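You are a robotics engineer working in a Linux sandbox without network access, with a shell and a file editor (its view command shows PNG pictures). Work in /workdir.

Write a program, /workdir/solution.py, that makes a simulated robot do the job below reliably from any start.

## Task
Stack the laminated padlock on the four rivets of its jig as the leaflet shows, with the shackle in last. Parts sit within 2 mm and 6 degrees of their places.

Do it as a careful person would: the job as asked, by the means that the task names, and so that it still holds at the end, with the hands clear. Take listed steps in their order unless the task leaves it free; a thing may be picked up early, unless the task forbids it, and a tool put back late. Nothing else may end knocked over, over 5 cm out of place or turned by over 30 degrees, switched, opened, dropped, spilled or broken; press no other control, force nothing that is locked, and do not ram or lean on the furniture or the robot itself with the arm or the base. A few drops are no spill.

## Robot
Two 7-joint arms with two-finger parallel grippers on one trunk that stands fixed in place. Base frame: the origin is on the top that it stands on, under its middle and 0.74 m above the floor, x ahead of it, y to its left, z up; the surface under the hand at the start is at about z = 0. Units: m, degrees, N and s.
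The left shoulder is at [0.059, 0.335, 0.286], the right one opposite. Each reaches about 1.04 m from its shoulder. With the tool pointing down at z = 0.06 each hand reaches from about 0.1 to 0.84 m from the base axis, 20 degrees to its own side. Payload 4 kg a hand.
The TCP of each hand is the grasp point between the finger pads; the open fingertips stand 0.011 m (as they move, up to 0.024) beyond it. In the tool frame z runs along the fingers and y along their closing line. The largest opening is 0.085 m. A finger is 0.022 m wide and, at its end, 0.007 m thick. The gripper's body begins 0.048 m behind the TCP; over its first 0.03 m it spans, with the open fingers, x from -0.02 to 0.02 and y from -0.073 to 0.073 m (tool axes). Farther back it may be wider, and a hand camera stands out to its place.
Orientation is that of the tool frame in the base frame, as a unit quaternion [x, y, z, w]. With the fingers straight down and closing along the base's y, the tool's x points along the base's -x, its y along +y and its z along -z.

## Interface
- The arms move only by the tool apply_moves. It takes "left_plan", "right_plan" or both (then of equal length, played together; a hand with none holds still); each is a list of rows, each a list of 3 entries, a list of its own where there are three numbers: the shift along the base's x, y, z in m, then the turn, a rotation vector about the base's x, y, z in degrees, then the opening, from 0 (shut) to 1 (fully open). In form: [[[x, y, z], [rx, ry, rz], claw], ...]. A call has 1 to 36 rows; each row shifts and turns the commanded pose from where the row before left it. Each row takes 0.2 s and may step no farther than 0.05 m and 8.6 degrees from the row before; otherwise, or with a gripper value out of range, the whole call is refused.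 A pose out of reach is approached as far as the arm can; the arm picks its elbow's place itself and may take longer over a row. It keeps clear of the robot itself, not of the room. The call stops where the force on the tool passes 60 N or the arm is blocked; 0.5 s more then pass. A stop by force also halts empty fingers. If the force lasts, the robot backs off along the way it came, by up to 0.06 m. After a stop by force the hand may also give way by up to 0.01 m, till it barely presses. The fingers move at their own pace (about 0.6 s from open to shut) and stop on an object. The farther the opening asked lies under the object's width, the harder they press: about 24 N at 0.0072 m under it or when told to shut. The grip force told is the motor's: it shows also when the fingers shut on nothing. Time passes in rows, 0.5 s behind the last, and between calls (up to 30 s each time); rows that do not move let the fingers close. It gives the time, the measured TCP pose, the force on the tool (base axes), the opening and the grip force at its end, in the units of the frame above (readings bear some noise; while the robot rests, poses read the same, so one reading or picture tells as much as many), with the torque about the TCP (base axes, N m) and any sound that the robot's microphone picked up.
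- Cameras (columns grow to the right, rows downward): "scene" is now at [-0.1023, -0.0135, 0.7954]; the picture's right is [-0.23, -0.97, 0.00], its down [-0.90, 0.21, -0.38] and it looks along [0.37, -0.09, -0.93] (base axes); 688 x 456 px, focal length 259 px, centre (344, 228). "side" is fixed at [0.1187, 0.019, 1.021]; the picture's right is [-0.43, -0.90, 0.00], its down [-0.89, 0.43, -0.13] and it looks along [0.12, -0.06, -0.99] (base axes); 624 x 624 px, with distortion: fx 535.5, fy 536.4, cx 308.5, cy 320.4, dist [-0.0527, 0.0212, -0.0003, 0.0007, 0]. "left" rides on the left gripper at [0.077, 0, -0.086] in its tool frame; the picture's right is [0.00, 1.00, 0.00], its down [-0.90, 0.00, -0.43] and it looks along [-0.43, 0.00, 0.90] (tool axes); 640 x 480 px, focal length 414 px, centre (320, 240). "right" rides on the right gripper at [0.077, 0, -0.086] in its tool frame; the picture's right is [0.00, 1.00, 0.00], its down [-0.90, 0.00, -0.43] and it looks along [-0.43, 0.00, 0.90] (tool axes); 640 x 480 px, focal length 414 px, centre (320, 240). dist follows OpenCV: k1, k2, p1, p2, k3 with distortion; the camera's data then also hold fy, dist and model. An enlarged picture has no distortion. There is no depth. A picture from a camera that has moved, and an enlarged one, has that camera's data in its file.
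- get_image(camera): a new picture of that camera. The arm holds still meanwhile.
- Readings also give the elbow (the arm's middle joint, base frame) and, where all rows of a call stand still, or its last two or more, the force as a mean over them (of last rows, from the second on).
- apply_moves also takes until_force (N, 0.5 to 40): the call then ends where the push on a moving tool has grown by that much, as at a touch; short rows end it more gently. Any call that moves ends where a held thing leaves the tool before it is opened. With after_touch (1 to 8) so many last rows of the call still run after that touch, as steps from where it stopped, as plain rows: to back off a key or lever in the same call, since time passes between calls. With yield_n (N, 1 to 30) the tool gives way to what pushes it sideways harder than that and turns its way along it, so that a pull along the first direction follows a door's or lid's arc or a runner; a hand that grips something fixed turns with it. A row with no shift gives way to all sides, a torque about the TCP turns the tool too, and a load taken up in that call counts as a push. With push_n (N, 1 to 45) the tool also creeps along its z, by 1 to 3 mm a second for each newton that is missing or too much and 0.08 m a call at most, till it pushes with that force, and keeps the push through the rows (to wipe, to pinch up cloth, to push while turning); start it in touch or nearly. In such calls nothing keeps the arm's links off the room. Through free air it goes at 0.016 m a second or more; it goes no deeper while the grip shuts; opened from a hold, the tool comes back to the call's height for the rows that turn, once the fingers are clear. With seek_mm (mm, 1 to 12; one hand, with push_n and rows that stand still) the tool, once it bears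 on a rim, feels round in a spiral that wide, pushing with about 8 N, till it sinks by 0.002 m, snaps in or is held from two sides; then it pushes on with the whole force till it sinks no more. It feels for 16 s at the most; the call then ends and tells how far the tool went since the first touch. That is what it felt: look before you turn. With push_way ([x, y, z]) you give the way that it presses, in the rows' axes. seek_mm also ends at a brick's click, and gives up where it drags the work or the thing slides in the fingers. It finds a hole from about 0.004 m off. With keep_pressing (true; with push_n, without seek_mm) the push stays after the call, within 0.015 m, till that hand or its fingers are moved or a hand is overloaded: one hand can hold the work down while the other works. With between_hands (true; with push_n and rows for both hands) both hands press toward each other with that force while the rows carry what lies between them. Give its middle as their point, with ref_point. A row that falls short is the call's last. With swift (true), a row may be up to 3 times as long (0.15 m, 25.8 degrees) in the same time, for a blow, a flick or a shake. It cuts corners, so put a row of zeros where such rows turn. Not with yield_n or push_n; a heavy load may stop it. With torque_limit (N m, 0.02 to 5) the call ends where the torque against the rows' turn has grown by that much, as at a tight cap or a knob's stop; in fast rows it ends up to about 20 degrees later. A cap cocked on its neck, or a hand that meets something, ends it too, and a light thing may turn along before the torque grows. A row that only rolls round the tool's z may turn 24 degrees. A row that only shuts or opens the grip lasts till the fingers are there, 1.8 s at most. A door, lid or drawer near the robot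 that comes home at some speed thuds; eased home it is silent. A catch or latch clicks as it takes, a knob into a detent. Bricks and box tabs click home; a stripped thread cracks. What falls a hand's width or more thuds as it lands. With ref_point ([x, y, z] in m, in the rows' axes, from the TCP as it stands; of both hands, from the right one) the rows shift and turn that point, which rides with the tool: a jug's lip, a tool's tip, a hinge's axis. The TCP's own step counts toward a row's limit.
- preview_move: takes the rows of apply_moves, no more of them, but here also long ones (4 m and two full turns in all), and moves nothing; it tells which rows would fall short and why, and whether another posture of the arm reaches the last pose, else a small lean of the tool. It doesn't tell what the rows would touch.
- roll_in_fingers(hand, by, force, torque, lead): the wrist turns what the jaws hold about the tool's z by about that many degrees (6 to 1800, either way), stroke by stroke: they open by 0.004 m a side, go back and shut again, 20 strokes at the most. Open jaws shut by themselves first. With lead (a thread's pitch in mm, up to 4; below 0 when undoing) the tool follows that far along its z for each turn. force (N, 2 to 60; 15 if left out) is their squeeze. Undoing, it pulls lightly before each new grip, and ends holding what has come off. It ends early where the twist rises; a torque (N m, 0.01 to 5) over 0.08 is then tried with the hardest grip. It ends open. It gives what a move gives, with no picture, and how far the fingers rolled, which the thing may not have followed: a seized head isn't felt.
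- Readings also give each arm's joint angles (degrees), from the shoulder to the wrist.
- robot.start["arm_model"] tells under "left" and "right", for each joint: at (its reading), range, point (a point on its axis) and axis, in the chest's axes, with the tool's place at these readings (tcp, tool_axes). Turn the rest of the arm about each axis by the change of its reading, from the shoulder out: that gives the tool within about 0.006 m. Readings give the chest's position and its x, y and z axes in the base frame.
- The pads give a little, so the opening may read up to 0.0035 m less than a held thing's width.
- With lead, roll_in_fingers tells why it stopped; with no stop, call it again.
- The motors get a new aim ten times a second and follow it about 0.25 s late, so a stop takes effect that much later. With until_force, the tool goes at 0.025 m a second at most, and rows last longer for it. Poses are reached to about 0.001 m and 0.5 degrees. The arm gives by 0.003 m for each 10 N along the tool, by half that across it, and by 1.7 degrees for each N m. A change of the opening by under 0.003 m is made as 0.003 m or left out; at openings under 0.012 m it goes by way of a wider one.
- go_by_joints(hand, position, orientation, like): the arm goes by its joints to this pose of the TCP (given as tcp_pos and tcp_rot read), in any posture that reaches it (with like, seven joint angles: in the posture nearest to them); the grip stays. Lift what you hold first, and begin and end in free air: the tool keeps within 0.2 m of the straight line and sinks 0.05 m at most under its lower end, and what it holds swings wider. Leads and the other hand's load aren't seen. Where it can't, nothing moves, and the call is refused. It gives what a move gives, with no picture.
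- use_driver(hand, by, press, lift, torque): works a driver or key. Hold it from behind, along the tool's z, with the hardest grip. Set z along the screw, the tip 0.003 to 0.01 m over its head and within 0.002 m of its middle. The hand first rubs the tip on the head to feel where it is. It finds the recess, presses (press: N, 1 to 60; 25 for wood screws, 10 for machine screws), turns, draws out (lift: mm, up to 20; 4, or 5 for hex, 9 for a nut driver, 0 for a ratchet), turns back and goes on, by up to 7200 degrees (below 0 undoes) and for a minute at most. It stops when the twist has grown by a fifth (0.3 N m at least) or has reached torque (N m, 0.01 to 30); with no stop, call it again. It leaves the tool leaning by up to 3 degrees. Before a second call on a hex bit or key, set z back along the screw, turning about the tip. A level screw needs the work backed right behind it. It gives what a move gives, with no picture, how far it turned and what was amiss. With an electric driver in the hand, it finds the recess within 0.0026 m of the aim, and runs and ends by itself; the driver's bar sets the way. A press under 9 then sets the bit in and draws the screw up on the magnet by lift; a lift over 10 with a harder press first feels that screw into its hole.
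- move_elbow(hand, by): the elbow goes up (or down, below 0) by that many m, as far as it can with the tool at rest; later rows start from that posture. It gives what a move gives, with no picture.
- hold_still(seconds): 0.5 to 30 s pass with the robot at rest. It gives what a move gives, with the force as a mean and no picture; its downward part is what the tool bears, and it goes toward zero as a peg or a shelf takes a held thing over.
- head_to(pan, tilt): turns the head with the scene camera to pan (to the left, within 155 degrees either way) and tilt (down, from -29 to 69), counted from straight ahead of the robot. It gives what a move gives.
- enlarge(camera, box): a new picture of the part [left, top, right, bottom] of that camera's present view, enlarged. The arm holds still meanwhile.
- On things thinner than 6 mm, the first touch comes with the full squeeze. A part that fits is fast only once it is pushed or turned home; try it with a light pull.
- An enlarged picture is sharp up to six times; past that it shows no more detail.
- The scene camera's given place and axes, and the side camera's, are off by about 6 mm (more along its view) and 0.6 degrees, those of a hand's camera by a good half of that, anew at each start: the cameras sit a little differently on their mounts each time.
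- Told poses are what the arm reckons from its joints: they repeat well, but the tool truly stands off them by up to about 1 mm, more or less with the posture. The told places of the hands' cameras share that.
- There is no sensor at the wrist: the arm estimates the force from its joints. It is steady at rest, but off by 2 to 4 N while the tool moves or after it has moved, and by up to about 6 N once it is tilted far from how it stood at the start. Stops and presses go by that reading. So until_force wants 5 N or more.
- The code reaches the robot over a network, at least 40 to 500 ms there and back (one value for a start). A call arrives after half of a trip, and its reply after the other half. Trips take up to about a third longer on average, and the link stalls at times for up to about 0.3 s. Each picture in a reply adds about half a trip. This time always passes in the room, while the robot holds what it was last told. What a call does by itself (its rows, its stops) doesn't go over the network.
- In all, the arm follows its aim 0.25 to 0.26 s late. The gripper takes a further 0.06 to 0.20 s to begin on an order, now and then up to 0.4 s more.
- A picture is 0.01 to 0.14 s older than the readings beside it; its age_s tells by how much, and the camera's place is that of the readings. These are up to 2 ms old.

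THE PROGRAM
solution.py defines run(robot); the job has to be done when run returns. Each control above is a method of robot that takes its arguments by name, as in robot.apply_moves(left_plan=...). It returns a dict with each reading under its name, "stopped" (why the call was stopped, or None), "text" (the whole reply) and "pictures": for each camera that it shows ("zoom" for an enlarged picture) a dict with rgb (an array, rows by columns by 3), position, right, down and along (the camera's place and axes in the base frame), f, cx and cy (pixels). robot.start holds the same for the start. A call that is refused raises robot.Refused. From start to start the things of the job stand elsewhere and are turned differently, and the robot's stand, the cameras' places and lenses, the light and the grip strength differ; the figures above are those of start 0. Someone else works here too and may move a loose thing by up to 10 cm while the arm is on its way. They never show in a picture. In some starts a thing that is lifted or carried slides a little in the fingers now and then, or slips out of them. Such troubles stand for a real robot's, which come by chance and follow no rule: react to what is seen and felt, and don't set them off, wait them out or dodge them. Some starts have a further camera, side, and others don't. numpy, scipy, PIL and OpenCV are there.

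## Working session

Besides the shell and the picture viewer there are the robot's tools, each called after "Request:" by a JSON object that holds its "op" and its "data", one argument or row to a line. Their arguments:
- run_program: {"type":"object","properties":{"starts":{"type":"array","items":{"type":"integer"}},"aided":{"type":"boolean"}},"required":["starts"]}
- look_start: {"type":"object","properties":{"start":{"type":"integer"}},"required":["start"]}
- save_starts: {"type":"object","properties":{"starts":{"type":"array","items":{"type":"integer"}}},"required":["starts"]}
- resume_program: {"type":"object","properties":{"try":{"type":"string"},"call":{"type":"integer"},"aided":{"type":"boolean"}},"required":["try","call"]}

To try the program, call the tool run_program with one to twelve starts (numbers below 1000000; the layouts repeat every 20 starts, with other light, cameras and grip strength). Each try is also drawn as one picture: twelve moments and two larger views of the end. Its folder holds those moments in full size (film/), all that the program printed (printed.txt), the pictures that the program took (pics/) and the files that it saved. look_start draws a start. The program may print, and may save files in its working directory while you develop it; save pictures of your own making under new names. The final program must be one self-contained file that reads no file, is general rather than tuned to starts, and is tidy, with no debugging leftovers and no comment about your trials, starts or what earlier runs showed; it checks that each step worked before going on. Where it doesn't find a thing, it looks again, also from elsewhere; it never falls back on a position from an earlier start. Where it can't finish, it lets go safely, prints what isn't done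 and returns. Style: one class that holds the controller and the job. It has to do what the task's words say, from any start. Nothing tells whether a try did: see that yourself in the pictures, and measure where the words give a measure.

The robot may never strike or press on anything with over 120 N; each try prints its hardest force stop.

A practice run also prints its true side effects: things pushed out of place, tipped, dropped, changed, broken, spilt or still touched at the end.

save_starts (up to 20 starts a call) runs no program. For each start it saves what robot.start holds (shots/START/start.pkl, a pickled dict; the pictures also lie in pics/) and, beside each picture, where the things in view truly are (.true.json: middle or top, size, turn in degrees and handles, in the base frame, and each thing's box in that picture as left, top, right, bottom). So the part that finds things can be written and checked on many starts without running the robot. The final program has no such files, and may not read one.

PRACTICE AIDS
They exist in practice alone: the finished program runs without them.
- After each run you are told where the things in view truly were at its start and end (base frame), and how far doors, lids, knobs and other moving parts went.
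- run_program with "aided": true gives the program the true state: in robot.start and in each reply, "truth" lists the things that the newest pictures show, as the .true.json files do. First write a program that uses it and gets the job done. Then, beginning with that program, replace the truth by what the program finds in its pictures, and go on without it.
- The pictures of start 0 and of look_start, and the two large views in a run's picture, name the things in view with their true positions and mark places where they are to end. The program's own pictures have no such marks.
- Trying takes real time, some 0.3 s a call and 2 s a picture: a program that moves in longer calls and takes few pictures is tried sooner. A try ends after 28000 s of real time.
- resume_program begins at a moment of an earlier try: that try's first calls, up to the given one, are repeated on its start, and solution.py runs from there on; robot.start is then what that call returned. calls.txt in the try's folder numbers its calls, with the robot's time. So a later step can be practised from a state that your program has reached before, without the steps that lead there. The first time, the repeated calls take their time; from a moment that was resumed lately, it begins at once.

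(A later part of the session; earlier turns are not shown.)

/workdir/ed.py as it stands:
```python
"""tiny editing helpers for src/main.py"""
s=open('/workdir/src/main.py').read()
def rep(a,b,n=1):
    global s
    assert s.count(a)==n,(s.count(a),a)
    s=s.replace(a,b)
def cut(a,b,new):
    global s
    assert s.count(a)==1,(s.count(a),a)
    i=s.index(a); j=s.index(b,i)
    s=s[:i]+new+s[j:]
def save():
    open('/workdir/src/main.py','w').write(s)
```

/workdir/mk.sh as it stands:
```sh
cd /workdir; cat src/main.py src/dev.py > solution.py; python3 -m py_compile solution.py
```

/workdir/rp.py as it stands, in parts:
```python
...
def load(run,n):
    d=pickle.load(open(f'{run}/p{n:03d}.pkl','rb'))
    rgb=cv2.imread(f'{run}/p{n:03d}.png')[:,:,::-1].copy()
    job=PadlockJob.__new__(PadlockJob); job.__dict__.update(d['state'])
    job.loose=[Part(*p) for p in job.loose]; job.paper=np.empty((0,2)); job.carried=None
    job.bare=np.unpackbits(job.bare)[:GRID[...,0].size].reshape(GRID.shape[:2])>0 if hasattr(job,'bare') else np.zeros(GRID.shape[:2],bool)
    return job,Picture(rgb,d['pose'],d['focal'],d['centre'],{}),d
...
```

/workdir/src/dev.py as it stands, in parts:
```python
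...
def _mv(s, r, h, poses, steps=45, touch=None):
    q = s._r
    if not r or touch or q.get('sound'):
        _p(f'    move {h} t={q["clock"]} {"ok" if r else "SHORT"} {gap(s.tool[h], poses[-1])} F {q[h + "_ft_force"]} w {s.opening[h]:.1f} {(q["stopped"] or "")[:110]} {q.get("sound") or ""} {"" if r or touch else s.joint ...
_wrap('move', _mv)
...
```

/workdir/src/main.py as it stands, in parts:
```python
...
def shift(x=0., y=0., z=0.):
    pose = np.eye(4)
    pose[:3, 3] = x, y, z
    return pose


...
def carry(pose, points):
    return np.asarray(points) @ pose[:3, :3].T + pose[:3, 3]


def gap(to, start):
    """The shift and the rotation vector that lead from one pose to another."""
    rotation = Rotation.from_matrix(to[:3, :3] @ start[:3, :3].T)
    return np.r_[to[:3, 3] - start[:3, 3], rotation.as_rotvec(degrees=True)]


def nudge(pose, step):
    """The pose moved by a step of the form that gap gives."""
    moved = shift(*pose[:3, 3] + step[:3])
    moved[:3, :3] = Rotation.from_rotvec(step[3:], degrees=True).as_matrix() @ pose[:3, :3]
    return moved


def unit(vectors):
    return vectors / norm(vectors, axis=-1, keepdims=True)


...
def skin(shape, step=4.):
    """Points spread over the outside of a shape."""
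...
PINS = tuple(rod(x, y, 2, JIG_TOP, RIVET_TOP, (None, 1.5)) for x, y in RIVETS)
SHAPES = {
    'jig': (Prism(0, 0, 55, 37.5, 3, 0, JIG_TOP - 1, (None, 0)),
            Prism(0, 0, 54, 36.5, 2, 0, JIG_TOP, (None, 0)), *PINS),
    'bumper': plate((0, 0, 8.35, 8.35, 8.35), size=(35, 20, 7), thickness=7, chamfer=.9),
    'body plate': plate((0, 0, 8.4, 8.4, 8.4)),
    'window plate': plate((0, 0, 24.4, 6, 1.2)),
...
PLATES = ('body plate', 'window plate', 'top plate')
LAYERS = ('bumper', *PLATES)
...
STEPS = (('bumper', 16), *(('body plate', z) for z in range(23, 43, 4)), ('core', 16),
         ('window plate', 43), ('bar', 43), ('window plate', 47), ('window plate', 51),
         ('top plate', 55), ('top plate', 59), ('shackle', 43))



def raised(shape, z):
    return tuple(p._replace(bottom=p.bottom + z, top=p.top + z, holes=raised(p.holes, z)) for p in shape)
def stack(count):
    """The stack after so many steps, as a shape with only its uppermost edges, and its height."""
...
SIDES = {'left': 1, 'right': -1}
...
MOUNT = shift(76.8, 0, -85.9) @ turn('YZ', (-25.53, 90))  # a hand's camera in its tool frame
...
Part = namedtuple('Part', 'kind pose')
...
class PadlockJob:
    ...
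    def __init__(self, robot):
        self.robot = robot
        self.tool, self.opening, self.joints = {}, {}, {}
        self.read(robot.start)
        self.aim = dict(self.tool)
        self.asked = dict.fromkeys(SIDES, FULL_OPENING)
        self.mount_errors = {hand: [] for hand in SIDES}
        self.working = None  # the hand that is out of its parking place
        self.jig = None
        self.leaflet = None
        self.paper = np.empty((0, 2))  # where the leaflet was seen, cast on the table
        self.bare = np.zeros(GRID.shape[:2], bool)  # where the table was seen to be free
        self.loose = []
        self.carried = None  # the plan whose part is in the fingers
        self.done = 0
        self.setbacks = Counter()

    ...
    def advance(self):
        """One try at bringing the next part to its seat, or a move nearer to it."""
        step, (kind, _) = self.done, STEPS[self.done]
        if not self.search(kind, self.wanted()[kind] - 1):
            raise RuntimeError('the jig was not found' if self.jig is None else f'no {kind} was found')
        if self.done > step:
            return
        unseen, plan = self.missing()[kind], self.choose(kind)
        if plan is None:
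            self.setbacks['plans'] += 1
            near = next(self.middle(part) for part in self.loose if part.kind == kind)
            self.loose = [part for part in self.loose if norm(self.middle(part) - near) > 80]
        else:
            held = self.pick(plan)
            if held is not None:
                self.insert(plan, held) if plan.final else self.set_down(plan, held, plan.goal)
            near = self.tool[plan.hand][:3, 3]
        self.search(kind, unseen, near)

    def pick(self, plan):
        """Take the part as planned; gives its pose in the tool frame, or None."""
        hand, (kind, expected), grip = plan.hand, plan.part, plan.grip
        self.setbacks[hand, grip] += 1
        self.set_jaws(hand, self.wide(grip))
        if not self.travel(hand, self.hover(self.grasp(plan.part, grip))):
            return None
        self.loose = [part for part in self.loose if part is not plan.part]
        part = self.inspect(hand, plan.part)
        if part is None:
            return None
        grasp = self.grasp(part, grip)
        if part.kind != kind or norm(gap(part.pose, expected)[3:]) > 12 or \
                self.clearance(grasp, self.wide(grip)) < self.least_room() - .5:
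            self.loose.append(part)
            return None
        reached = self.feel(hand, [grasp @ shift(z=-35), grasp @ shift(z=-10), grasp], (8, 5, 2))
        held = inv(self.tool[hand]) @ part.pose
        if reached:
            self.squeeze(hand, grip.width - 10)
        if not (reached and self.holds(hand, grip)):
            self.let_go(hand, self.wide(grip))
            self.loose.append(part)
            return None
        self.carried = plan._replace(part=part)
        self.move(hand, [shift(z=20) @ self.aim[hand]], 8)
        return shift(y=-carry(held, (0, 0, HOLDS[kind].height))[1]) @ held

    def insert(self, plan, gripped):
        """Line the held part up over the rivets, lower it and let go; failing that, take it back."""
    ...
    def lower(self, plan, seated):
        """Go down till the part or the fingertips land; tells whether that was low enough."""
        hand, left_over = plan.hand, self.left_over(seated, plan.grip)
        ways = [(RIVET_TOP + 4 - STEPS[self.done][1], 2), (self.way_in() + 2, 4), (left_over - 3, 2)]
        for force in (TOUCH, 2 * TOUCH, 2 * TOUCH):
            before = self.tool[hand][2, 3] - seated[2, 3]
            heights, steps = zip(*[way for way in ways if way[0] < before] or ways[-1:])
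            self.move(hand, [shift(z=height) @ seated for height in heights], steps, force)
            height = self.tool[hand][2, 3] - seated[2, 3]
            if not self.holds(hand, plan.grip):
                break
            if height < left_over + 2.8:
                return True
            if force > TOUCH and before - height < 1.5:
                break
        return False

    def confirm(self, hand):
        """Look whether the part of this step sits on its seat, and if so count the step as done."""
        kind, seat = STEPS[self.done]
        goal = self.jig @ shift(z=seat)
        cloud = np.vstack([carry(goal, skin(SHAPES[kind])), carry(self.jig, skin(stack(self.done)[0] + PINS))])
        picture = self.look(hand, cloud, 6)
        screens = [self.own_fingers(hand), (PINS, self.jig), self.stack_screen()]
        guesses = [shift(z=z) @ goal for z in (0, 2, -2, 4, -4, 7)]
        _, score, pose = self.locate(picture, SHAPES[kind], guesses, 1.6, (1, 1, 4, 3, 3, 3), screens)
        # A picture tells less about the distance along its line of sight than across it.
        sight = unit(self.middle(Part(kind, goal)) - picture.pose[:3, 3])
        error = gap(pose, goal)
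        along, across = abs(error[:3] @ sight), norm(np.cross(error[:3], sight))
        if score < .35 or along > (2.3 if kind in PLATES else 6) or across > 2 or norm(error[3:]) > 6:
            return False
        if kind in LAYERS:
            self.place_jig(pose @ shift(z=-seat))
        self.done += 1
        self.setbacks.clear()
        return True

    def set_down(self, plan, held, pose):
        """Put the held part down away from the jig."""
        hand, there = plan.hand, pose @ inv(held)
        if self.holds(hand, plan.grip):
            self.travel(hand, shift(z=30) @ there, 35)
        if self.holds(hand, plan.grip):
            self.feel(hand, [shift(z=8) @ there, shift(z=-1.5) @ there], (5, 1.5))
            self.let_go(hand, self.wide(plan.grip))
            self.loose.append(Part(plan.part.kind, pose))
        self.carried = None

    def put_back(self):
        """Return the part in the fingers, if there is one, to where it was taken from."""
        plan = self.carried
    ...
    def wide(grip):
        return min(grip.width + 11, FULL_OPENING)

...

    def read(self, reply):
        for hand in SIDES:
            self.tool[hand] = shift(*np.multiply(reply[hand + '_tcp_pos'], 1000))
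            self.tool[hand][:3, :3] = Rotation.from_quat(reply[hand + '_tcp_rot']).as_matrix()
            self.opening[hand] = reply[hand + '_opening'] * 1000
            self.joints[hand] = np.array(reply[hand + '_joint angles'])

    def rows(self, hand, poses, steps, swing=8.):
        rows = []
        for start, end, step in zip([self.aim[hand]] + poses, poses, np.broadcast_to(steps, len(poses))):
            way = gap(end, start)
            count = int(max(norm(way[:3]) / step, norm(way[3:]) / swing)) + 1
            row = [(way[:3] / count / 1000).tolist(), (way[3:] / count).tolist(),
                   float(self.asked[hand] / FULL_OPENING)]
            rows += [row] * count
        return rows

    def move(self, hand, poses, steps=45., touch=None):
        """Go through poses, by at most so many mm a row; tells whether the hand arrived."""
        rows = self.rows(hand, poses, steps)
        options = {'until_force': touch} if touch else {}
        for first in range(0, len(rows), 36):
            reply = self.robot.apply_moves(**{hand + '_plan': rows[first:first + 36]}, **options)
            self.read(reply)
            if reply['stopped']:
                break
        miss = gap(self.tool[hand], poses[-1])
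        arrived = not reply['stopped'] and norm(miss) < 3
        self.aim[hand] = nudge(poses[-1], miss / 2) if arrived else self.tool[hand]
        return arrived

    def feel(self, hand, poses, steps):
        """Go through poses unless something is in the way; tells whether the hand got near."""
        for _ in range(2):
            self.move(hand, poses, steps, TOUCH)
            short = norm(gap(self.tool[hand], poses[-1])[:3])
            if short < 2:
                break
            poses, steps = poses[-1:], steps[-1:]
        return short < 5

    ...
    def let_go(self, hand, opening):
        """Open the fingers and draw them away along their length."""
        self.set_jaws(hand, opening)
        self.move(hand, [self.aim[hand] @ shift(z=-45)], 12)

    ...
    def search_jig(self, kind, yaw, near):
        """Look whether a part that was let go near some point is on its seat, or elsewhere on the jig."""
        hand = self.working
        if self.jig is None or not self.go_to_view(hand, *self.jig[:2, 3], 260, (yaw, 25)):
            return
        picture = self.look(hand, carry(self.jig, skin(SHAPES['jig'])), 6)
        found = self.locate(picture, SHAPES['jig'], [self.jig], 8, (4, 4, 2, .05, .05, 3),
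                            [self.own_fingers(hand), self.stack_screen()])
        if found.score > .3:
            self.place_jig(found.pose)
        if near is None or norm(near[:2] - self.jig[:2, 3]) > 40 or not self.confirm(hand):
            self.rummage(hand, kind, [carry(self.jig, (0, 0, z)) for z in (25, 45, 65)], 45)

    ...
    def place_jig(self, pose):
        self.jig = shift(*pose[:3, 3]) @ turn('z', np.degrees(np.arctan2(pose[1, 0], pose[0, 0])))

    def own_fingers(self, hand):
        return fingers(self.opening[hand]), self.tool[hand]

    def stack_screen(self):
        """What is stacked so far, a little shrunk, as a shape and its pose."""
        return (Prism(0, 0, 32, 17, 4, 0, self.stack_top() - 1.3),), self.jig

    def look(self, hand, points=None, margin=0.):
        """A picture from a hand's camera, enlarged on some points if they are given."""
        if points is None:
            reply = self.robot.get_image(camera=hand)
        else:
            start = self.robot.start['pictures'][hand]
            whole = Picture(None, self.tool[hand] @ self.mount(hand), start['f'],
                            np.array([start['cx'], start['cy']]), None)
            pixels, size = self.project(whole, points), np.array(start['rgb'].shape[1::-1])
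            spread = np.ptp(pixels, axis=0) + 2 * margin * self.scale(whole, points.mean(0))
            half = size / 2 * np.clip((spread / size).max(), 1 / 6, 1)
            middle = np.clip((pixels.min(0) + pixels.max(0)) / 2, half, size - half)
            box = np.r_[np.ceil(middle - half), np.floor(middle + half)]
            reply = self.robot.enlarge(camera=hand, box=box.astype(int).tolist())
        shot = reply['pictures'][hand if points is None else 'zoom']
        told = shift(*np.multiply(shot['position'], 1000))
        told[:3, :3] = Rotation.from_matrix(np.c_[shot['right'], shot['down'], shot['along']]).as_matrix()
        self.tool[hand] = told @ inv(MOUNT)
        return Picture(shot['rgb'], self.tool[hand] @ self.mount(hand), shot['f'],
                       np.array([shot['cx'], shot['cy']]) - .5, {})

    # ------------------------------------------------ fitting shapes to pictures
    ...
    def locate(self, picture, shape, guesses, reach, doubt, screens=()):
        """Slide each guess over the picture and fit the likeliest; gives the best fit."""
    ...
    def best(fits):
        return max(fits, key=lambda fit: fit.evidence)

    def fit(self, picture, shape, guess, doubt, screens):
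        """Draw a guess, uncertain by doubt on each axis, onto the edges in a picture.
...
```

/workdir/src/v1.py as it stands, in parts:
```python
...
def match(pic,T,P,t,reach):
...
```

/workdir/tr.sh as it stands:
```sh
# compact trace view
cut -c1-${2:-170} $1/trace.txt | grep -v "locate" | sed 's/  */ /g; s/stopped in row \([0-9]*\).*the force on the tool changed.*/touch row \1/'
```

```bash
cd /workdir && cat > conf_test.py <<'E'
import glob,re,sys
from rp import *
def cases(pat,kinds):
    for run in sorted(glob.glob(pat)):
        L=open(run+'/trace.txt').read().splitlines()
        for i,l in enumerate(L):
            if l.startswith('  confirm'):
                m=re.match(r'\s*locate p(\d+) ',L[i-1])
                if not m: continue
                job,pic,d=load(run,int(m[1]))
                if STEPS[job.done][0] in kinds: yield run,int(m[1]),job,pic,d,l.split()[1]
if __name__=='__main__':
  for run,n,job,pic,d,res in cases(sys.argv[1],sys.argv[2].split(',')):
    hand=d['hand']; kind,seat=STEPS[job.done]; j0=job.jig.copy()
    goal=job.jig@shift(z=seat)
    f=job.locate(pic,stack(job.done)[0]+PINS,[job.jig],5,(3,3,.2,.05,.05,1),[job.own_fingers(hand),(SHAPES[kind],goal)])
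    if f.score>.3: job.place_jig(f.pose)
    goal=job.jig@shift(z=seat)
    screens=[job.own_fingers(hand),(PINS,job.jig),job.stack_screen()]
    fits=[job.fit(pic,SHAPES[kind],shift(z=z)@goal,(.4,.4,1,1,1,3),screens) for z in (0,2,4,6,8,11)]
    b=job.best(fits)
    print(run[5:],n,kind,res,f'jig {f.score:.2f}',gap(job.jig,j0)[[0,1,2,5]],f'| {b.score:.2f}/{b.evidence:.0f}',gap(b.pose,goal),[int(x.evidence) if x.evidence>-1e3 else None for x in fits])
E
python3 conf_test.py 'runs/01[789]_*' core,bar,shackle
```

```text
017_start0 56 core True jig 0.43 [ 0.63  0.02 -0.09 -0.07] | 0.86/40 [-0.01  0.05 -0.   -0.25  0.05  0.  ] [39, 37, 25, 4, -9, -14]
017_start0 64 bar True jig 0.52 [ 0.02  0.15 -0.27  0.05] | 0.45/12 [-0.14 -0.17 11.49  0.07 -0.27 -0.12] [9, 6, 0, 0, 6, 11]
017_start1 49 core True jig 0.47 [-0.12  0.26 -0.51  0.09] | 0.85/39 [ 0.06  0.11  1.56 -0.57  0.2   0.  ] [38, 39, 37, 16, -8, -15]
017_start1 56 bar True jig 0.55 [ 0.44 -0.72  0.21  0.03] | 0.97/60 [-0.05  0.04 -0.44 -0.03 -0.29 -0.04] [60, 8, 0, -15, 15, 13]
017_start2 51 core True jig 0.38 [ 0.34  0.57 -0.69  0.09] | 0.87/40 [ 0.02 -0.06 -0.15  0.13 -0.06  0.  ] [40, 33, 31, 15, -12, -21]
017_start2 59 bar True jig 0.54 [ 0.38  0.29  0.17 -0.01] | 0.98/61 [-0.12  0.21 -0.78 -0.15 -0.12 -0.29] [60, 10, -5, 13, 14, 7]
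017_start2 80 shackle True jig 0.70 [ 0.14  0.03 -0.37  0.01] | 0.83/86 [ 0.03 -0.17 -0.69  0.21  0.3   0.09] [86, 22, 23, 11, 15, 15]
017_start3 55 core True jig 0.45 [ 0.15  0.49  0.35 -0.07] | 0.87/41 [ 0.07 -0.15  1.26  0.26  0.09  0.  ] [40, 41, 24, 22, -6, -13]
018_start10 54 core True jig 0.67 [ 0.03 -0.09  0.06  0.22] | 0.79/35 [-0.03  0.12  1.52 -0.48 -0.05 -0.  ] [30, 35, 20, 15, -14, -17]
018_start10 61 bar True jig 0.72 [ 0.1   0.1  -0.01 -0.22] | 0.83/45 [ 0.15 -0.19 -0.55  0.1   0.1   1.09] [45, 34, 31, 23, 32, 27]
018_start10 79 shackle True jig 0.72 [ 0.04 -0.51 -0.04  0.07] | 0.81/83 [ 0.12 -0.15 -0.19  0.1   0.16  0.24] [82, 20, 26, 6, 17, 11]
018_start4 51 core True jig 0.63 [ 0.13 -0.72 -0.37 -0.1 ] | 0.81/36 [-0.05  0.1   0.2  -0.31 -0.24 -0.  ] [35, 31, 18, 0, -6, -18]
018_start4 63 bar True jig 0.61 [ 0.02 -0.38  0.09  0.48] | 0.88/51 [ 0.23  0.15  0.32 -0.48  0.24 -0.33] [51, 47, 43, 21, 20, 35]
018_start4 79 shackle True jig 0.73 [ 0.43 -0.05 -0.26 -0.27] | 0.77/73 [ 0.1  -0.11 -0.14  0.11  0.19  0.13] [73, 29, 27, -1, 8, 11]
018_start7 46 core True jig 0.62 [-0.06 -0.19 -0.08 -0.29] | 0.71/27 [ 0.06  0.01 -0.02 -0.06  0.37  0.  ] [27, 13, 16, 15, -1, -12]
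018_start8 47 core True jig 0.67 [0.54 0.16 0.06 0.54] | 0.78/34 [-0.01  0.09  1.68 -0.33  0.1   0.  ] [31, 34, 31, 10, -13, -19]
018_start8 53 bar True jig 0.70 [ 0.38  0.24  0.03 -0.3 ] | 0.84/47 [-0.19 -0.05 -0.11 -0.02 -0.21  0.38] [46, 35, 31, 25, 20, 25]
018_start8 74 shackle True jig 0.78 [ 0.17 -0.16  0.05 -0.12] | 0.82/82 [ 0.02  0.06  0.18 -0.02  0.16 -0.06] [81, 28, 32, 0, 4, 9]
018_start9 53 core True jig 0.67 [-0.21 -0.19  0.42 -0.36] | 0.81/36 [ 0.   -0.02  0.23 -0.02  0.08 -0.  ] [35, 31, 32, 17, -7, -18]
018_start9 62 bar True jig 0.64 [-0.14 -0.22 -0.32  0.17] | 0.69/35 [-0.04 -0.28  1.23  0.25 -0.05 -1.31] [34, 34, 25, 20, 22, 13]
018_start9 81 shackle True jig 0.65 [ 0.38 -0.25 -0.   -0.35] | 0.83/86 [ 0.03 -0.23 -0.67  0.31  0.07  0.45] [85, 48, 22, 4, 9, 14]
019_start11 47 core True jig 0.72 [ 0.05  0.26  0.03 -0.18] | 0.73/31 [ 0.1   0.36  2.97 -1.11  0.37  0.  ] [23, 29, 30, 4, -16, -19]
019_start11 53 bar True jig 0.64 [-0.37 -0.21  0.14  0.  ] | 0.86/49 [ 0.16 -0.17  1.38 -0.25  0.21  0.2 ] [46, 48, 42, 32, 16, 20]
019_start11 68 shackle True jig 0.68 [ 0.56 -0.16 -0.22 -0.06] | 0.81/81 [ 0.14  0.06  0.19  0.03  0.46 -0.07] [81, 25, 29, -3, 11, 11]
019_start13 46 core True jig 0.71 [-0.32  0.43 -0.    0.07] | 0.78/34 [ 0.01  0.08  1.8  -0.26  0.09  0.  ] [30, 33, 30, 2, -13, -18]
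019_start13 52 bar True jig 0.65 [ 0.08  0.37  0.06 -0.05] | 0.72/35 [ 0.14 -0.06  0.06 -0.02  0.11  0.15] [35, 28, 29, 24, 25, 21]
019_start13 68 shackle True jig 0.71 [-0.07  0.01  0.04 -0.3 ] | 0.81/80 [ 0.11  0.13 -0.15 -0.    0.39  0.14] [80, 18, 21, 1, 12, 13]
019_start14 45 core True jig 0.70 [-0.29 -0.05  0.05 -0.14] | 0.80/35 [-0.02 -0.13  0.37  0.32  0.04  0.  ] [34, 31, 33, 18, -8, -16]
019_start14 53 bar True jig 0.70 [ 0.01  0.94  0.32 -0.03] | 0.78/41 [ 0.03 -0.06  0.34  0.33  0.02  0.26] [41, 29, 21, 25, 30, 12]
019_start14 68 shackle True jig 0.73 [ 0.28  0.21  0.03 -0.02] | 0.83/84 [ 0.07 -0.28 -0.28  0.35  0.21  0.09] [84, 36, 38, 18, 11, 17]
019_start15 50 core True jig 0.60 [-0.25 -0.77 -0.31 -0.1 ] | 0.65/23 [ 0.07  0.03 -0.02 -0.02  0.12  0.  ] [22, 13, 16, 0, -6, -15]
019_start15 56 bar True jig 0.63 [ 0.12  0.26 -0.02 -0.13] | 0.93/55 [-0.31 -0.24 -0.56  0.12 -0.32  0.63] [54, 41, 19, 18, 27, 11]
019_start15 71 shackle True jig 0.76 [ 0.37 -0.01  0.03  0.08] | 0.85/88 [ 0.05  0.19 -0.05 -0.12  0.12  0.05] [88, 23, 30, 2, 18, 19]
019_start16 44 core True jig 0.69 [-0.19 -0.11  0.03 -0.3 ] | 0.80/35 [ 0.03  0.1   1.8  -0.37  0.25  0.  ] [30, 35, 35, 13, -13, -15]
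019_start16 50 bar True jig 0.66 [0.02 0.72 0.65 0.07] | 0.83/45 [-0.21 -0.15 -0.39  0.07 -0.23 -0.86] [44, 37, 26, 26, 15, 25]
019_start16 65 shackle True jig 0.65 [-0.03  0.29 -0.1  -0.11] | 0.82/83 [-0.1  -0.16 -0.89  0.35 -0.07 -0.15] [83, 27, 26, 7, 5, 11]
019_start17 48 core True jig 0.56 [-0.19  0.29  0.06  0.21] | 0.79/34 [ 0.16  0.07 -0.   -0.19  0.5   0.  ] [34, 18, 17, 0, -14, -17]
019_start17 66 bar True jig 0.64 [ 0.28  0.15 -0.08  0.1 ] | 0.38/3 [ 0.25 -0.11  7.56  0.03  0.28  1.81] [-2, 0, -1, 2, 3, 0]
019_start18 53 core True jig 0.60 [-0.23 -0.59 -0.25 -0.47] | 0.83/38 [ 0.09  0.12  0.46 -0.29  0.12 -0.  ] [37, 36, 17, 8, -9, -11]
019_start18 59 bar True jig 0.52 [-0.01  0.4   0.17 -0.04] | 0.64/34 [ 0.14 -0.21  1.9   0.42  0.23 -0.17] [31, 33, 27, 25, 22, 31]
019_start18 81 shackle True jig 0.67 [-0.23 -0.21 -0.08 -0.26] | 0.81/91 [ 0.   -0.04 -0.39  0.07 -0.32 -0.44] [90, 10, 24, 4, 11, 11]
019_start19 48 core False jig 0.59 [-0.16  0.14  0.07 -0.46] | 0.72/29 [ 0.12  0.07  1.96 -0.14  0.43  0.  ] [26, 28, 26, 23, 14, -11]
019_start19 53 core False jig 0.69 [ 1.94  0.46  1.06 -0.06] | 0.80/36 [-0.13  0.1   1.59 -0.2  -0.49  0.  ] [33, 36, 11, -3, -17, -16]
019_start19 59 core False jig 0.62 [ 1.16  0.31  0.72 -0.06] | 0.82/37 [-0.13 -0.02  1.82  0.02 -0.55 -0.  ] [30, 37, 19, 11, -15, -13]
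```

```bash
cd /workdir && cat > /tmp/e.py <<'E'
import sys; sys.path.insert(0,'/workdir')
from ed import *
rep("""        self.tool, self.opening, self.joints = {}, {}, {}
        self.read(robot.start)
""","""        self.tool, self.reading, self.opening = {}, {}, {}
        self.offsets = {hand: [] for hand in SIDES}  # of a hand's place in pictures from its reading
        self.read(robot.start)
""")
cut("    def read(self, reply):","    def rows(self",'''    def read(self, reply):
        for hand in SIDES:
            self.reading[hand] = np.multiply(reply[hand + '_tcp_pos'], 1000)
            self.tool[hand] = shift(*self.reading[hand] + np.median(self.offsets[hand] or [np.zeros(3)], axis=0))
            self.tool[hand][:3, :3] = Rotation.from_quat(reply[hand + '_tcp_rot']).as_matrix()
            self.opening[hand] = reply[hand + '_opening'] * 1000

''')
rep("""        self.aim[hand] = nudge(poses[-1], miss / 2) if arrived else self.tool[hand]
        return arrived
""","""        if touch and not reply['stopped']:  # it may have given way to a light contact
            self.aim[hand] = poses[-1]
        else:
            self.aim[hand] = nudge(poses[-1], miss / 2) if arrived else self.tool[hand]
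        return arrived
""")
rep("""        self.tool[hand] = told @ inv(MOUNT)
""","""        self.tool[hand] = told @ inv(MOUNT)
        self.offsets[hand].append(self.tool[hand][:3, 3] - self.reading[hand])
        self.aim[hand] = nudge(self.aim[hand], gap(self.tool[hand], self.aim[hand]) / 2)
""")
cut("    def confirm(self, hand):","    def set_down(",'''    def confirm(self, hand):
        """Look whether the part of this step sits on its seat, and if so count the step as done."""
        kind, seat = STEPS[self.done]
        cloud = np.vstack([skin(SHAPES[kind]) + (0, 0, seat), skin(stack(self.done)[0] + PINS)])
        picture = self.look(hand, carry(self.jig, cloud), 6)
        seated = (self.lies_flat if kind in LAYERS else self.is_sunk)(picture, hand, kind, seat)
        if seated:
            self.done += 1
            self.setbacks.clear()
        return seated

    def lies_flat(self, picture, hand, kind, seat):
        """Whether a layer lies on its seat; if so, it also shows where the jig is."""
        goal = self.jig @ shift(z=seat)
        guesses = [shift(z=z) @ goal for z in (0, 2, -2, 4, -4, 7)]
        _, score, pose = self.locate(picture, SHAPES[kind], guesses, 1.6, (1, 1, 4, 3, 3, 3),
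                                     self.jig_screens(hand))
        # A picture tells less about the distance along its line of sight than across it.
        sight, error = unit(goal[:3, 3] - picture.pose[:3, 3]), gap(pose, goal)
        along, across = abs(error[:3] @ sight), norm(np.cross(error[:3], sight))
        if score < .35 or along > (2.3 if kind in PLATES else 6) or across > 2 or norm(error[3:]) > 6:
            return False
        self.place_jig(pose @ shift(z=-seat))
        return True

    def is_sunk(self, picture, hand, kind, seat):
        """Whether a part that the stack guides has gone all the way down."""
        self.track_jig(picture, hand, Part(kind, self.jig @ shift(z=seat)))
        goal = self.jig @ shift(z=seat)
        _, score, pose = self.best([self.fit(picture, SHAPES[kind], shift(z=z) @ goal, (.4, .4, 1, 1, 1, 3),
                                             self.jig_screens(hand)) for z in range(0, 12, 2)])
        return score > .55 and gap(pose, goal)[2] < (4.5 if kind == 'core' else 2.8)

''')
rep("""        if held is not None:
            screens = [self.own_fingers(hand), (SHAPES[kind], self.tool[hand] @ held)]
            found = self.locate(picture, stack(self.done)[0] + PINS, [self.jig], 5,
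                                (3, 3, .2, .05, .05, 1), screens)
            if found.score > .3:
                self.place_jig(found.pose)
            elif -np.inf < found.evidence < -30:  # much of it should show, but does not
                self.jig = held = None
        return held
""","""        if held is not None and not self.track_jig(picture, hand, Part(kind, self.tool[hand] @ held)):
            self.jig = held = None
        return held

    def track_jig(self, picture, hand, part):
        \"\"\"Follow small shifts of the jig, seen past a part; tells whether it may still be there.\"\"\"
        found = self.locate(picture, stack(self.done)[0] + PINS, [self.jig], 5, (3, 3, .2, .05, .05, 1),
                            [self.own_fingers(hand), (SHAPES[part.kind], part.pose)])
        if found.score > .3:
            self.place_jig(found.pose)
        return not -np.inf < found.evidence < -30  # much of it should show, but does not
""")
rep("""    def stack_screen(self):
""","""    def jig_screens(self, hand):
        return [self.own_fingers(hand), (PINS, self.jig), self.stack_screen()]

    def stack_screen(self):
""")
rep("(4, 4, 2, .05, .05, 3)","(4, 4, .5, .05, .05, 3)")
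rep("""            self.let_go(hand, self.wide(grip))
            self.loose.append(part)
            return None
""","""            self.let_go(hand, self.wide(grip))
            return None
""")
rep("""            if height < left_over + 2.8:
""","""            if height < left_over + (2.8 if left_over else 2):
""")
rep("""            if held is not None:
                self.insert(plan, held) if plan.final else self.set_down(plan, held, plan.goal)
""","""            if held is not None and plan.final:
                self.insert(plan, held)
            elif held is not None:
                self.set_down(plan, held, plan.goal)
""")
rep("""('shackle', 43))



""","""('shackle', 43))


""")
save()
E
python3 /tmp/e.py && sed -i 's/{"" if r or touch else s.joints\[h\]}/{"" if r or touch else q[h + "_joint angles"]}/' src/dev.py && grep -n "left_over" src/main.py && sh tr.sh runs/019_start16 200 | grep -B22 "ADD window plate.*False" | cut -c1-200
```

```text
477:        hand, left_over = plan.hand, self.left_over(seated, plan.grip)
478:        ways = [(RIVET_TOP + 4 - STEPS[self.done][1], 2), (self.way_in() + 2, 4), (left_over - 3, 2)]
486:            if height < left_over + (2.8 if left_over else 2):
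547:    def left_over(self, seated, grip):
628:                short = self.left_over(there, plan.grip)
 measure [ -0.2 0. 30. 179.9 0. 180. ] w 10.7 jig [286. -31.3 -0.3 89.7 0. 0. ]
 move left t=292.8 SHORT [ 0.4 -0.4 10.3 0. 0.2 -0.1] F [0.4, 1.5, -0.2] w 10.7 touch row 14
 move left t=294.8 SHORT [-0.1 0.7 3.5 -0.1 -0.2 -0.1] F [0.2, 1.4, 7.5] w 10.7 
 lower True
 move left t=298.1 SHORT [-0.6 -0.3 -3.4 0.1 0.1 -0. ] F [0.3, -0.1, -0.3] w 15.9 [ 56.7 31. -1.6 107.4 1.2 41.6 31.6]
 confirm True
 insert None
ADD bar 43 True t=298.1 cpu=17
 plan window plate [ 259.2 -210.1 17. ] left (0, 64, 0) cost 0.7 final True yaw 2>-0 ok True
 recognise p51 window plate 0.86 [ 258.8 -211.1 17. 92.2 0. -0. ]
 move left t=311.0 ok [ 0. -0.4 -0.6 0. 0. -0.1] F [-0.1, 0.7, -1.0] w 75.1 
 squeeze t=312.8 w 64.1 force 30.1
 pick [ 0. -0. 13.9 89.9 -0. 180. ] w 64.1 jig [286. -31.3 -0.3 89.7 0. 0. ]
 measure [ -0.6 -0. 14.2 89.9 0. 179.5] w 64.1 jig [286.1 -30.3 -0.2 90.1 0. 0. ]
 move left t=321.4 ok [ 0.1 -0.5 2.7 0. -0.1 0.3] F [-1.1, 3.2, 2.8] w 64.1 
 lower True
 confirm True
 insert None
ADD window plate 47 True t=324.8 cpu=18
 plan window plate [272.2 284. 16.3] right (180, 64, 0) cost 4.7 final True yaw -185>-180 ok True
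 move right t=340.0 SHORT [0.8 1.7 2.4 0.1 0. 0. ] F [0.6, -0.5, 0.5] w 75.7 [ 67.3 59.6 -10.7 47.4 9.9 75.2 -80.8]
 pick None w 75.7 jig [286. -30.4 0.2 89.9 0. 0. ]
ADD window plate 51 False t=340.0 cpu=19
 plan window plate [272.2 284. 16.3] right (0, 64, 0) cost 2.6 final True yaw -5>-0 ok True
 move right t=346.6 SHORT [-0.2 -2.5 -3.4 -0.2 -0.1 -0.1] F [1.7, 0.1, -0.3] w 75.7 [ 57.5 64.7 -42.5 48.1 38.7 79.5 86.2]
 pick None w 75.7 jig [286. -30.4 0.2 89.9 0. 0. ]
ADD window plate 51 False t=346.6 cpu=19
```

```bash
cd /workdir && cat > /tmp/e.py <<'E'
import sys; sys.path.insert(0,'/workdir')
from ed import *
cut("        arrived = not reply['stopped'] and norm(miss) < 3","    def feel(","""        arrived = not reply['stopped'] and norm(miss) < 8
        self.aim[hand] = nudge(poses[-1], miss / 2) if arrived else self.tool[hand]
        return arrived

""")
save()
E
python3 /tmp/e.py && sh mk.sh
```

```text
(no output)
```

Request:
{"op": "run_program", "data": {
  "starts": [17,19,6,12,20,21],
  "aided": true
}}

```text
start 17: the program ran to its end; ended at 425 s after 223 calls; force stops 0; side effects: none; picture: runs/023_start17/film.png
truly, at the start (base frame, m): blue bumper middle [0.285, -0.223, 0.021], turned -88.0 degrees; silver body plate middle [0.274, 0.084, 0.019], turned -91.0 degrees; silver body plate middle [0.42, 0.176, 0.019], turned -91.0 degrees; silver body plate middle [0.277, 0.272, 0.019], turned -91.0 degrees; silver body plate middle [0.346, 0.083, 0.019], turned -91.0 degrees; silver body plate middle [0.348, 0.177, 0.019], turned -91.0 degrees; black window plate middle [0.418, 0.082, 0.019], turned -91.0 degrees; black window plate middle [0.349, 0.271, 0.019], turned -91.0 degrees; black window plate middle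 [0.357, -0.221, 0.019], turned -88.0 degrees; gold top plate middle [0.276, 0.178, 0.019], turned -91.0 degrees; gold top plate middle [0.421, 0.27, 0.019], turned -91.0 degrees; brass lock core middle [0.414, -0.124, 0.017], turned 102.0 degrees; red locking bar middle [0.354, -0.292, 0.015], turned -124.0 degrees; loose shackle middle [0.43, -0.255, 0.045], turned -88.0 degrees; plate board middle [0.348, 0.177, 0.009], turned -91.0 degrees; laminated padlock leaflet middle [0.615, 0.005, 0.133], turned -85.0 degrees
truly, at the end (base frame, m): blue bumper middle [0.386, -0.031, 0.02], turned -90.0 degrees; silver body plate middle [0.386, -0.031, 0.037], turned -90.0 degrees; silver body plate middle [0.386, -0.03, 0.025], turned -90.0 degrees; silver body plate middle [0.386, -0.03, 0.041], turned -90.0 degrees; silver body plate middle [0.386, -0.031, 0.029], turned -90.0 degrees; silver body plate middle [0.386, -0.031, 0.033], turned -90.0 degrees; black window plate middle [0.385, -0.03, 0.049], turned -90.0 degrees; black window plate middle [0.385, -0.03, 0.045], turned -90.0 degrees; black window plate middle [0.385, -0.03, 0.053], turned -90.0 degrees; gold top plate middle [0.386, -0.03, 0.057], turned -90.0 degrees; gold top plate middle [0.386, -0.03, 0.061], turned -90.0 degrees; brass lock core middle [0.386, -0.03, 0.033], turned 101.0 degrees; red locking bar middle [0.386, -0.03, 0.049], turned -89.0 degrees; loose shackle middle [0.386, -0.03, 0.079], turned -90.0 degrees; padlock parts board middle [0.357, -0.256, 0.012], turned -88.0 degrees; plate board middle [0.348, 0.177, 0.009], turned -91.0 degrees
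The padlock is stacked.

start 19: the program ran to its end; ended at 476 s after 236 calls; force stops 0; side effects: none; picture: runs/023_start19/film.png
truly, at the start (base frame, m): blue bumper middle [0.182, -0.19, 0.021], turned -96.0 degrees; silver body plate middle [0.182, 0.12, 0.019], turned -92.0 degrees; silver body plate middle [0.329, 0.21, 0.019], turned -92.0 degrees; silver body plate middle [0.188, 0.308, 0.019], turned -92.0 degrees; silver body plate middle [0.254, 0.118, 0.019], turned -92.0 degrees; silver body plate middle [0.257, 0.212, 0.019], turned -92.0 degrees; black window plate middle [0.326, 0.116, 0.019], turned -92.0 degrees; black window plate middle [0.259, 0.306, 0.019], turned -92.0 degrees; black window plate middle [0.254, -0.197, 0.019], turned -96.0 degrees; gold top plate middle [0.185, 0.214, 0.019], turned -92.0 degrees; gold top plate middle [0.331, 0.304, 0.019], turned -92.0 degrees; brass lock core middle [0.34, -0.358, 0.008], turned -8.0 degrees; red locking bar middle [0.245, -0.285, 0.015], turned -96.0 degrees; loose shackle middle [0.322, -0.24, 0.045], turned -96.0 degrees; laminated padlock leaflet middle [0.52, -0.035, 0.133], turned -92.0 degrees; plate board middle [0.257, 0.212, 0.009], turned -92.0 degrees
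truly, at the end (base frame, m): blue bumper middle [0.286, -0.03, 0.02], turned -90.0 degrees; silver body plate middle [0.285, -0.03, 0.037], turned -91.0 degrees; silver body plate middle [0.286, -0.03, 0.025], turned -90.0 degrees; silver body plate middle [0.285, -0.03, 0.041], turned -91.0 degrees; silver body plate middle [0.285, -0.03, 0.029], turned -91.0 degrees; silver body plate middle [0.285, -0.03, 0.033], turned -91.0 degrees; black window plate middle [0.285, -0.03, 0.045], turned -90.0 degrees; black window plate middle [0.286, -0.03, 0.053], turned -90.0 degrees; black window plate middle [0.286, -0.03, 0.049], turned -90.0 degrees; gold top plate middle [0.286, -0.029, 0.057], turned -90.0 degrees; gold top plate middle [0.286, -0.029, 0.061], turned -90.0 degrees; brass lock core middle [0.286, -0.03, 0.033], turned 146.0 degrees; red locking bar middle [0.286, -0.03, 0.049], turned -90.0 degrees; loose shackle middle [0.286, -0.03, 0.079], turned -90.0 degrees; padlock parts board middle [0.25, -0.233, 0.012], turned -96.0 degrees; plate board middle [0.257, 0.212, 0.009], turned -92.0 degrees
retry core 16; The padlock is stacked.

start 6: the program ran to its end; ended at 493 s after 266 calls; force stops 0; side effects: none; picture: runs/023_start6/film.png
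truly, at the start (base frame, m): blue bumper middle [0.291, -0.223, 0.021], turned -93.0 degrees; silver body plate middle [0.294, 0.129, 0.019], turned -78.0 degrees; silver body plate middle [0.415, 0.251, 0.019], turned -78.0 degrees; silver body plate middle [0.255, 0.313, 0.019], turned -78.0 degrees; silver body plate middle [0.364, 0.144, 0.019], turned -78.0 degrees; silver body plate middle [0.345, 0.236, 0.019], turned -78.0 degrees; black window plate middle [0.435, 0.159, 0.019], turned -78.0 degrees; black window plate middle [0.325, 0.328, 0.019], turned -78.0 degrees; black window plate middle [0.363, -0.227, 0.019], turned -93.0 degrees; gold top plate middle [0.275, 0.221, 0.019], turned -78.0 degrees; gold top plate middle [0.396, 0.343, 0.019], turned -78.0 degrees; brass lock core middle [0.249, -0.078, 0.017], turned -32.0 degrees; red locking bar middle [0.39, -0.297, 0.015], turned -135.0 degrees; loose shackle middle [0.433, -0.266, 0.045], turned -93.0 degrees; plate board middle [0.345, 0.236, 0.009], turned -78.0 degrees; laminated padlock leaflet middle [0.623, -0.045, 0.133], turned -91.0 degrees
truly, at the end (base frame, m): blue bumper middle [0.386, -0.031, 0.02], turned -90.0 degrees; silver body plate middle [0.386, -0.03, 0.029], turned -91.0 degrees; silver body plate middle [0.386, -0.031, 0.037], turned -90.0 degrees; silver body plate middle [0.386, -0.03, 0.041], turned -90.0 degrees; silver body plate middle [0.386, -0.03, 0.025], turned -91.0 degrees; silver body plate middle [0.386, -0.03, 0.033], turned -90.0 degrees; black window plate middle [0.386, -0.031, 0.049], turned -91.0 degrees; black window plate middle [0.386, -0.031, 0.053], turned -90.0 degrees; black window plate middle [0.386, -0.03, 0.045], turned -90.0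 degrees; gold top plate middle [0.386, -0.03, 0.061], turned -90.0 degrees; gold top plate middle [0.386, -0.03, 0.057], turned -90.0 degrees; brass lock core middle [0.386, -0.031, 0.033], turned -95.0 degrees; red locking bar middle [0.386, -0.031, 0.049], turned -90.0 degrees; loose shackle middle [0.387, -0.03, 0.079], turned -90.0 degrees; padlock parts board middle [0.361, -0.262, 0.012], turned -93.0 degrees; plate board middle [0.345, 0.236, 0.009], turned -78.0 degrees
retry core 16; retry core 16; retry core 16; The padlock is stacked.

start 12: the program ran to its end; ended at 457 s after 226 calls; force stops 0; side effects: none; picture: runs/023_start12/film.png
truly, at the start (base frame, m): blue bumper middle [0.179, -0.217, 0.021], turned -93.0 degrees; silver body plate middle [0.194, 0.123, 0.019], turned -82.0 degrees; silver body plate middle [0.324, 0.235, 0.019], turned -82.0 degrees; silver body plate middle [0.168, 0.309, 0.019], turned -82.0 degrees; silver body plate middle [0.265, 0.133, 0.019], turned -82.0 degrees; silver body plate middle [0.252, 0.226, 0.019], turned -82.0 degrees; black window plate middle [0.336, 0.142, 0.019], turned -82.0 degrees; black window plate middle [0.24, 0.319, 0.019], turned -82.0 degrees; black window plate middle [0.251, -0.221, 0.019], turned -93.0 degrees; gold top plate middle [0.181, 0.216, 0.019], turned -82.0 degrees; gold top plate middle [0.311, 0.329, 0.019], turned -82.0 degrees; brass lock core middle [0.212, -0.008, 0.017], turned -36.0 degrees; red locking bar middle [0.233, -0.301, 0.015], turned -84.0 degrees; loose shackle middle [0.321, -0.26, 0.045], turned -93.0 degrees; laminated padlock leaflet middle [0.506, -0.006, 0.133], turned -89.0 degrees; rivet jig middle [0.285,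 -0.03, 0.034], turned -90.0 degrees
truly, at the end (base frame, m): blue bumper middle [0.287, -0.031, 0.02], turned -90.0 degrees; silver body plate middle [0.286, -0.03, 0.037], turned -90.0 degrees; silver body plate middle [0.286, -0.03, 0.029], turned -90.0 degrees; silver body plate middle [0.286, -0.03, 0.041], turned -90.0 degrees; silver body plate middle [0.286, -0.03, 0.025], turned -90.0 degrees; silver body plate middle [0.286, -0.03, 0.033], turned -90.0 degrees; black window plate middle [0.287, -0.031, 0.053], turned -90.0 degrees; black window plate middle [0.286, -0.03, 0.045], turned -90.0 degrees; black window plate middle [0.287, -0.031, 0.049], turned -90.0 degrees; gold top plate middle [0.287, -0.031, 0.057], turned -90.0 degrees; gold top plate middle [0.287, -0.031, 0.061], turned -90.0 degrees; brass lock core middle [0.287, -0.03, 0.033], turned 32.0 degrees; red locking bar middle [0.287, -0.031, 0.049], turned -90.0 degrees; loose shackle middle [0.287, -0.031, 0.079], turned -90.0 degrees; padlock parts board middle [0.249, -0.257, 0.012], turned -93.0 degrees; plate board middle [0.252, 0.226, 0.009], turned -82.0 degrees
The padlock is stacked.

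start 20: the program ran to its end; ended at 456 s after 221 calls; force stops 0; side effects: none; picture: runs/023_start20/film.png
truly, at the start (base frame, m): blue bumper middle [0.244, -0.286, 0.021], turned -80.0 degrees; silver body plate middle [0.223, 0.083, 0.019], turned -95.0 degrees; silver body plate middle [0.375, 0.165, 0.019], turned -95.0 degrees; silver body plate middle [0.239, 0.271, 0.019], turned -95.0 degrees; silver body plate middle [0.295, 0.077, 0.019], turned -95.0 degrees; silver body plate middle [0.303, 0.171, 0.019], turned -95.0 degrees; black window plate middle [0.367, 0.071, 0.019], turned -95.0 degrees; black window plate middle [0.311, 0.265, 0.019], turned -95.0 degrees; black window plate middle [0.315, -0.274, 0.019], turned -80.0 degrees; gold top plate middle [0.231, 0.177, 0.019], turned -95.0 degrees; gold top plate middle [0.383, 0.258, 0.019], turned -95.0 degrees; brass lock core middle [0.229, -0.159, 0.017], turned 17.0 degrees; red locking bar middle [0.351, -0.331, 0.015], turned 85.0 degrees; loose shackle middle [0.392, -0.297, 0.045], turned -80.0 degrees; plate board middle [0.303, 0.171, 0.009], turned -95.0 degrees; laminated padlock leaflet middle [0.569, -0.091, 0.133], turned -90.0 degrees
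truly, at the end (base frame, m): blue bumper middle [0.335, -0.08, 0.02], turned -90.0 degrees; silver body plate middle [0.335, -0.08, 0.033], turned -90.0 degrees; silver body plate middle [0.335, -0.08, 0.025], turned -90.0 degrees; silver body plate middle [0.335, -0.08, 0.041], turned -90.0 degrees; silver body plate middle [0.335, -0.08, 0.029], turned -90.0 degrees; silver body plate middle [0.335, -0.08, 0.037], turned -90.0 degrees; black window plate middle [0.335, -0.08, 0.049], turned -90.0 degrees; black window plate middle [0.335, -0.08, 0.053], turned -90.0 degrees; black window plate middle [0.335, -0.08, 0.045], turned -90.0 degrees; gold top plate middle [0.336, -0.08, 0.057], turned -90.0 degrees; gold top plate middle [0.336, -0.08, 0.061], turned -90.0 degrees; brass lock core middle [0.335, -0.08, 0.033], turned 20.0 degrees; red locking bar middle [0.335, -0.08, 0.049], turned 90.0 degrees; loose shackle middle [0.336, -0.08, 0.079], turned -90.0 degrees; padlock parts board middle [0.321, -0.309, 0.012], turned -80.0 degrees; plate board middle [0.303, 0.171, 0.009], turned -95.0 degrees
The padlock is stacked.

start 21: the program ran to its end; ended at 555 s after 256 calls; force stops 0; side effects: none; picture: runs/023_start21/film.png
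truly, at the start (base frame, m): blue bumper middle [0.173, -0.219, 0.021], turned -83.0 degrees; silver body plate middle [0.172, 0.13, 0.019], turned -93.0 degrees; silver body plate middle [0.32, 0.218, 0.019], turned -93.0 degrees; silver body plate middle [0.18, 0.318, 0.019], turned -93.0 degrees; silver body plate middle [0.244, 0.127, 0.019], turned -93.0 degrees; silver body plate middle [0.248, 0.221, 0.019], turned -93.0 degrees; black window plate middle [0.316, 0.124, 0.019], turned -93.0 degrees; black window plate middle [0.252, 0.315, 0.019], turned -93.0 degrees; black window plate middle [0.245, -0.211, 0.019], turned -83.0 degrees; gold top plate middle [0.176, 0.224, 0.019], turned -93.0 degrees; gold top plate middle [0.324, 0.312, 0.019], turned -93.0 degrees; brass lock core middle [0.368, -0.304, 0.026], turned 44.0 degrees; red locking bar middle [0.289, -0.284, 0.015], turned 132.0 degrees; loose shackle middle [0.321, -0.237, 0.045], turned -83.0 degrees; laminated padlock leaflet middle [0.524, 0.009, 0.133], turned -90.0 degrees; plate board middle [0.248, 0.221, 0.009], turned -93.0 degrees
truly, at the end (base frame, m): blue bumper middle [0.286, -0.03, 0.02], turned -90.0 degrees; silver body plate middle [0.286, -0.03, 0.029], turned -90.0 degrees; silver body plate middle [0.286, -0.03, 0.037], turned -90.0 degrees; silver body plate middle [0.286, -0.03, 0.041], turned -90.0 degrees; silver body plate middle [0.286, -0.03, 0.025], turned -90.0 degrees; silver body plate middle [0.286, -0.03, 0.033], turned -90.0 degrees; black window plate middle [0.286, -0.03, 0.053], turned -90.0 degrees; black window plate middle [0.286, -0.03, 0.045], turned -89.0 degrees; black window plate middle [0.286, -0.03, 0.049], turned -90.0 degrees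; gold top plate middle [0.286, -0.03, 0.057], turned -90.0 degrees; gold top plate middle [0.286, -0.03, 0.061], turned -90.0 degrees; brass lock core middle [0.286, -0.03, 0.033], turned 121.0 degrees; red locking bar middle [0.286, -0.03, 0.049], turned 92.0 degrees; loose shackle middle [0.286, -0.03, 0.079], turned -89.0 degrees; padlock parts board middle [0.249, -0.246, 0.012], turned -83.0 degrees; plate board middle [0.248, 0.221, 0.009], turned -93.0 degrees
LOST body plate after 3.5s, moved [  5.3 -38.2 114. ], to jig [ 40.2 209.5 144.7]
retry body plate 23; LOST body plate after 1.7s, moved [-0.3 -0.7 19.5], to jig [-36.6 249.7  52. ]
retry body plate 27; The padlock is stacked.
```

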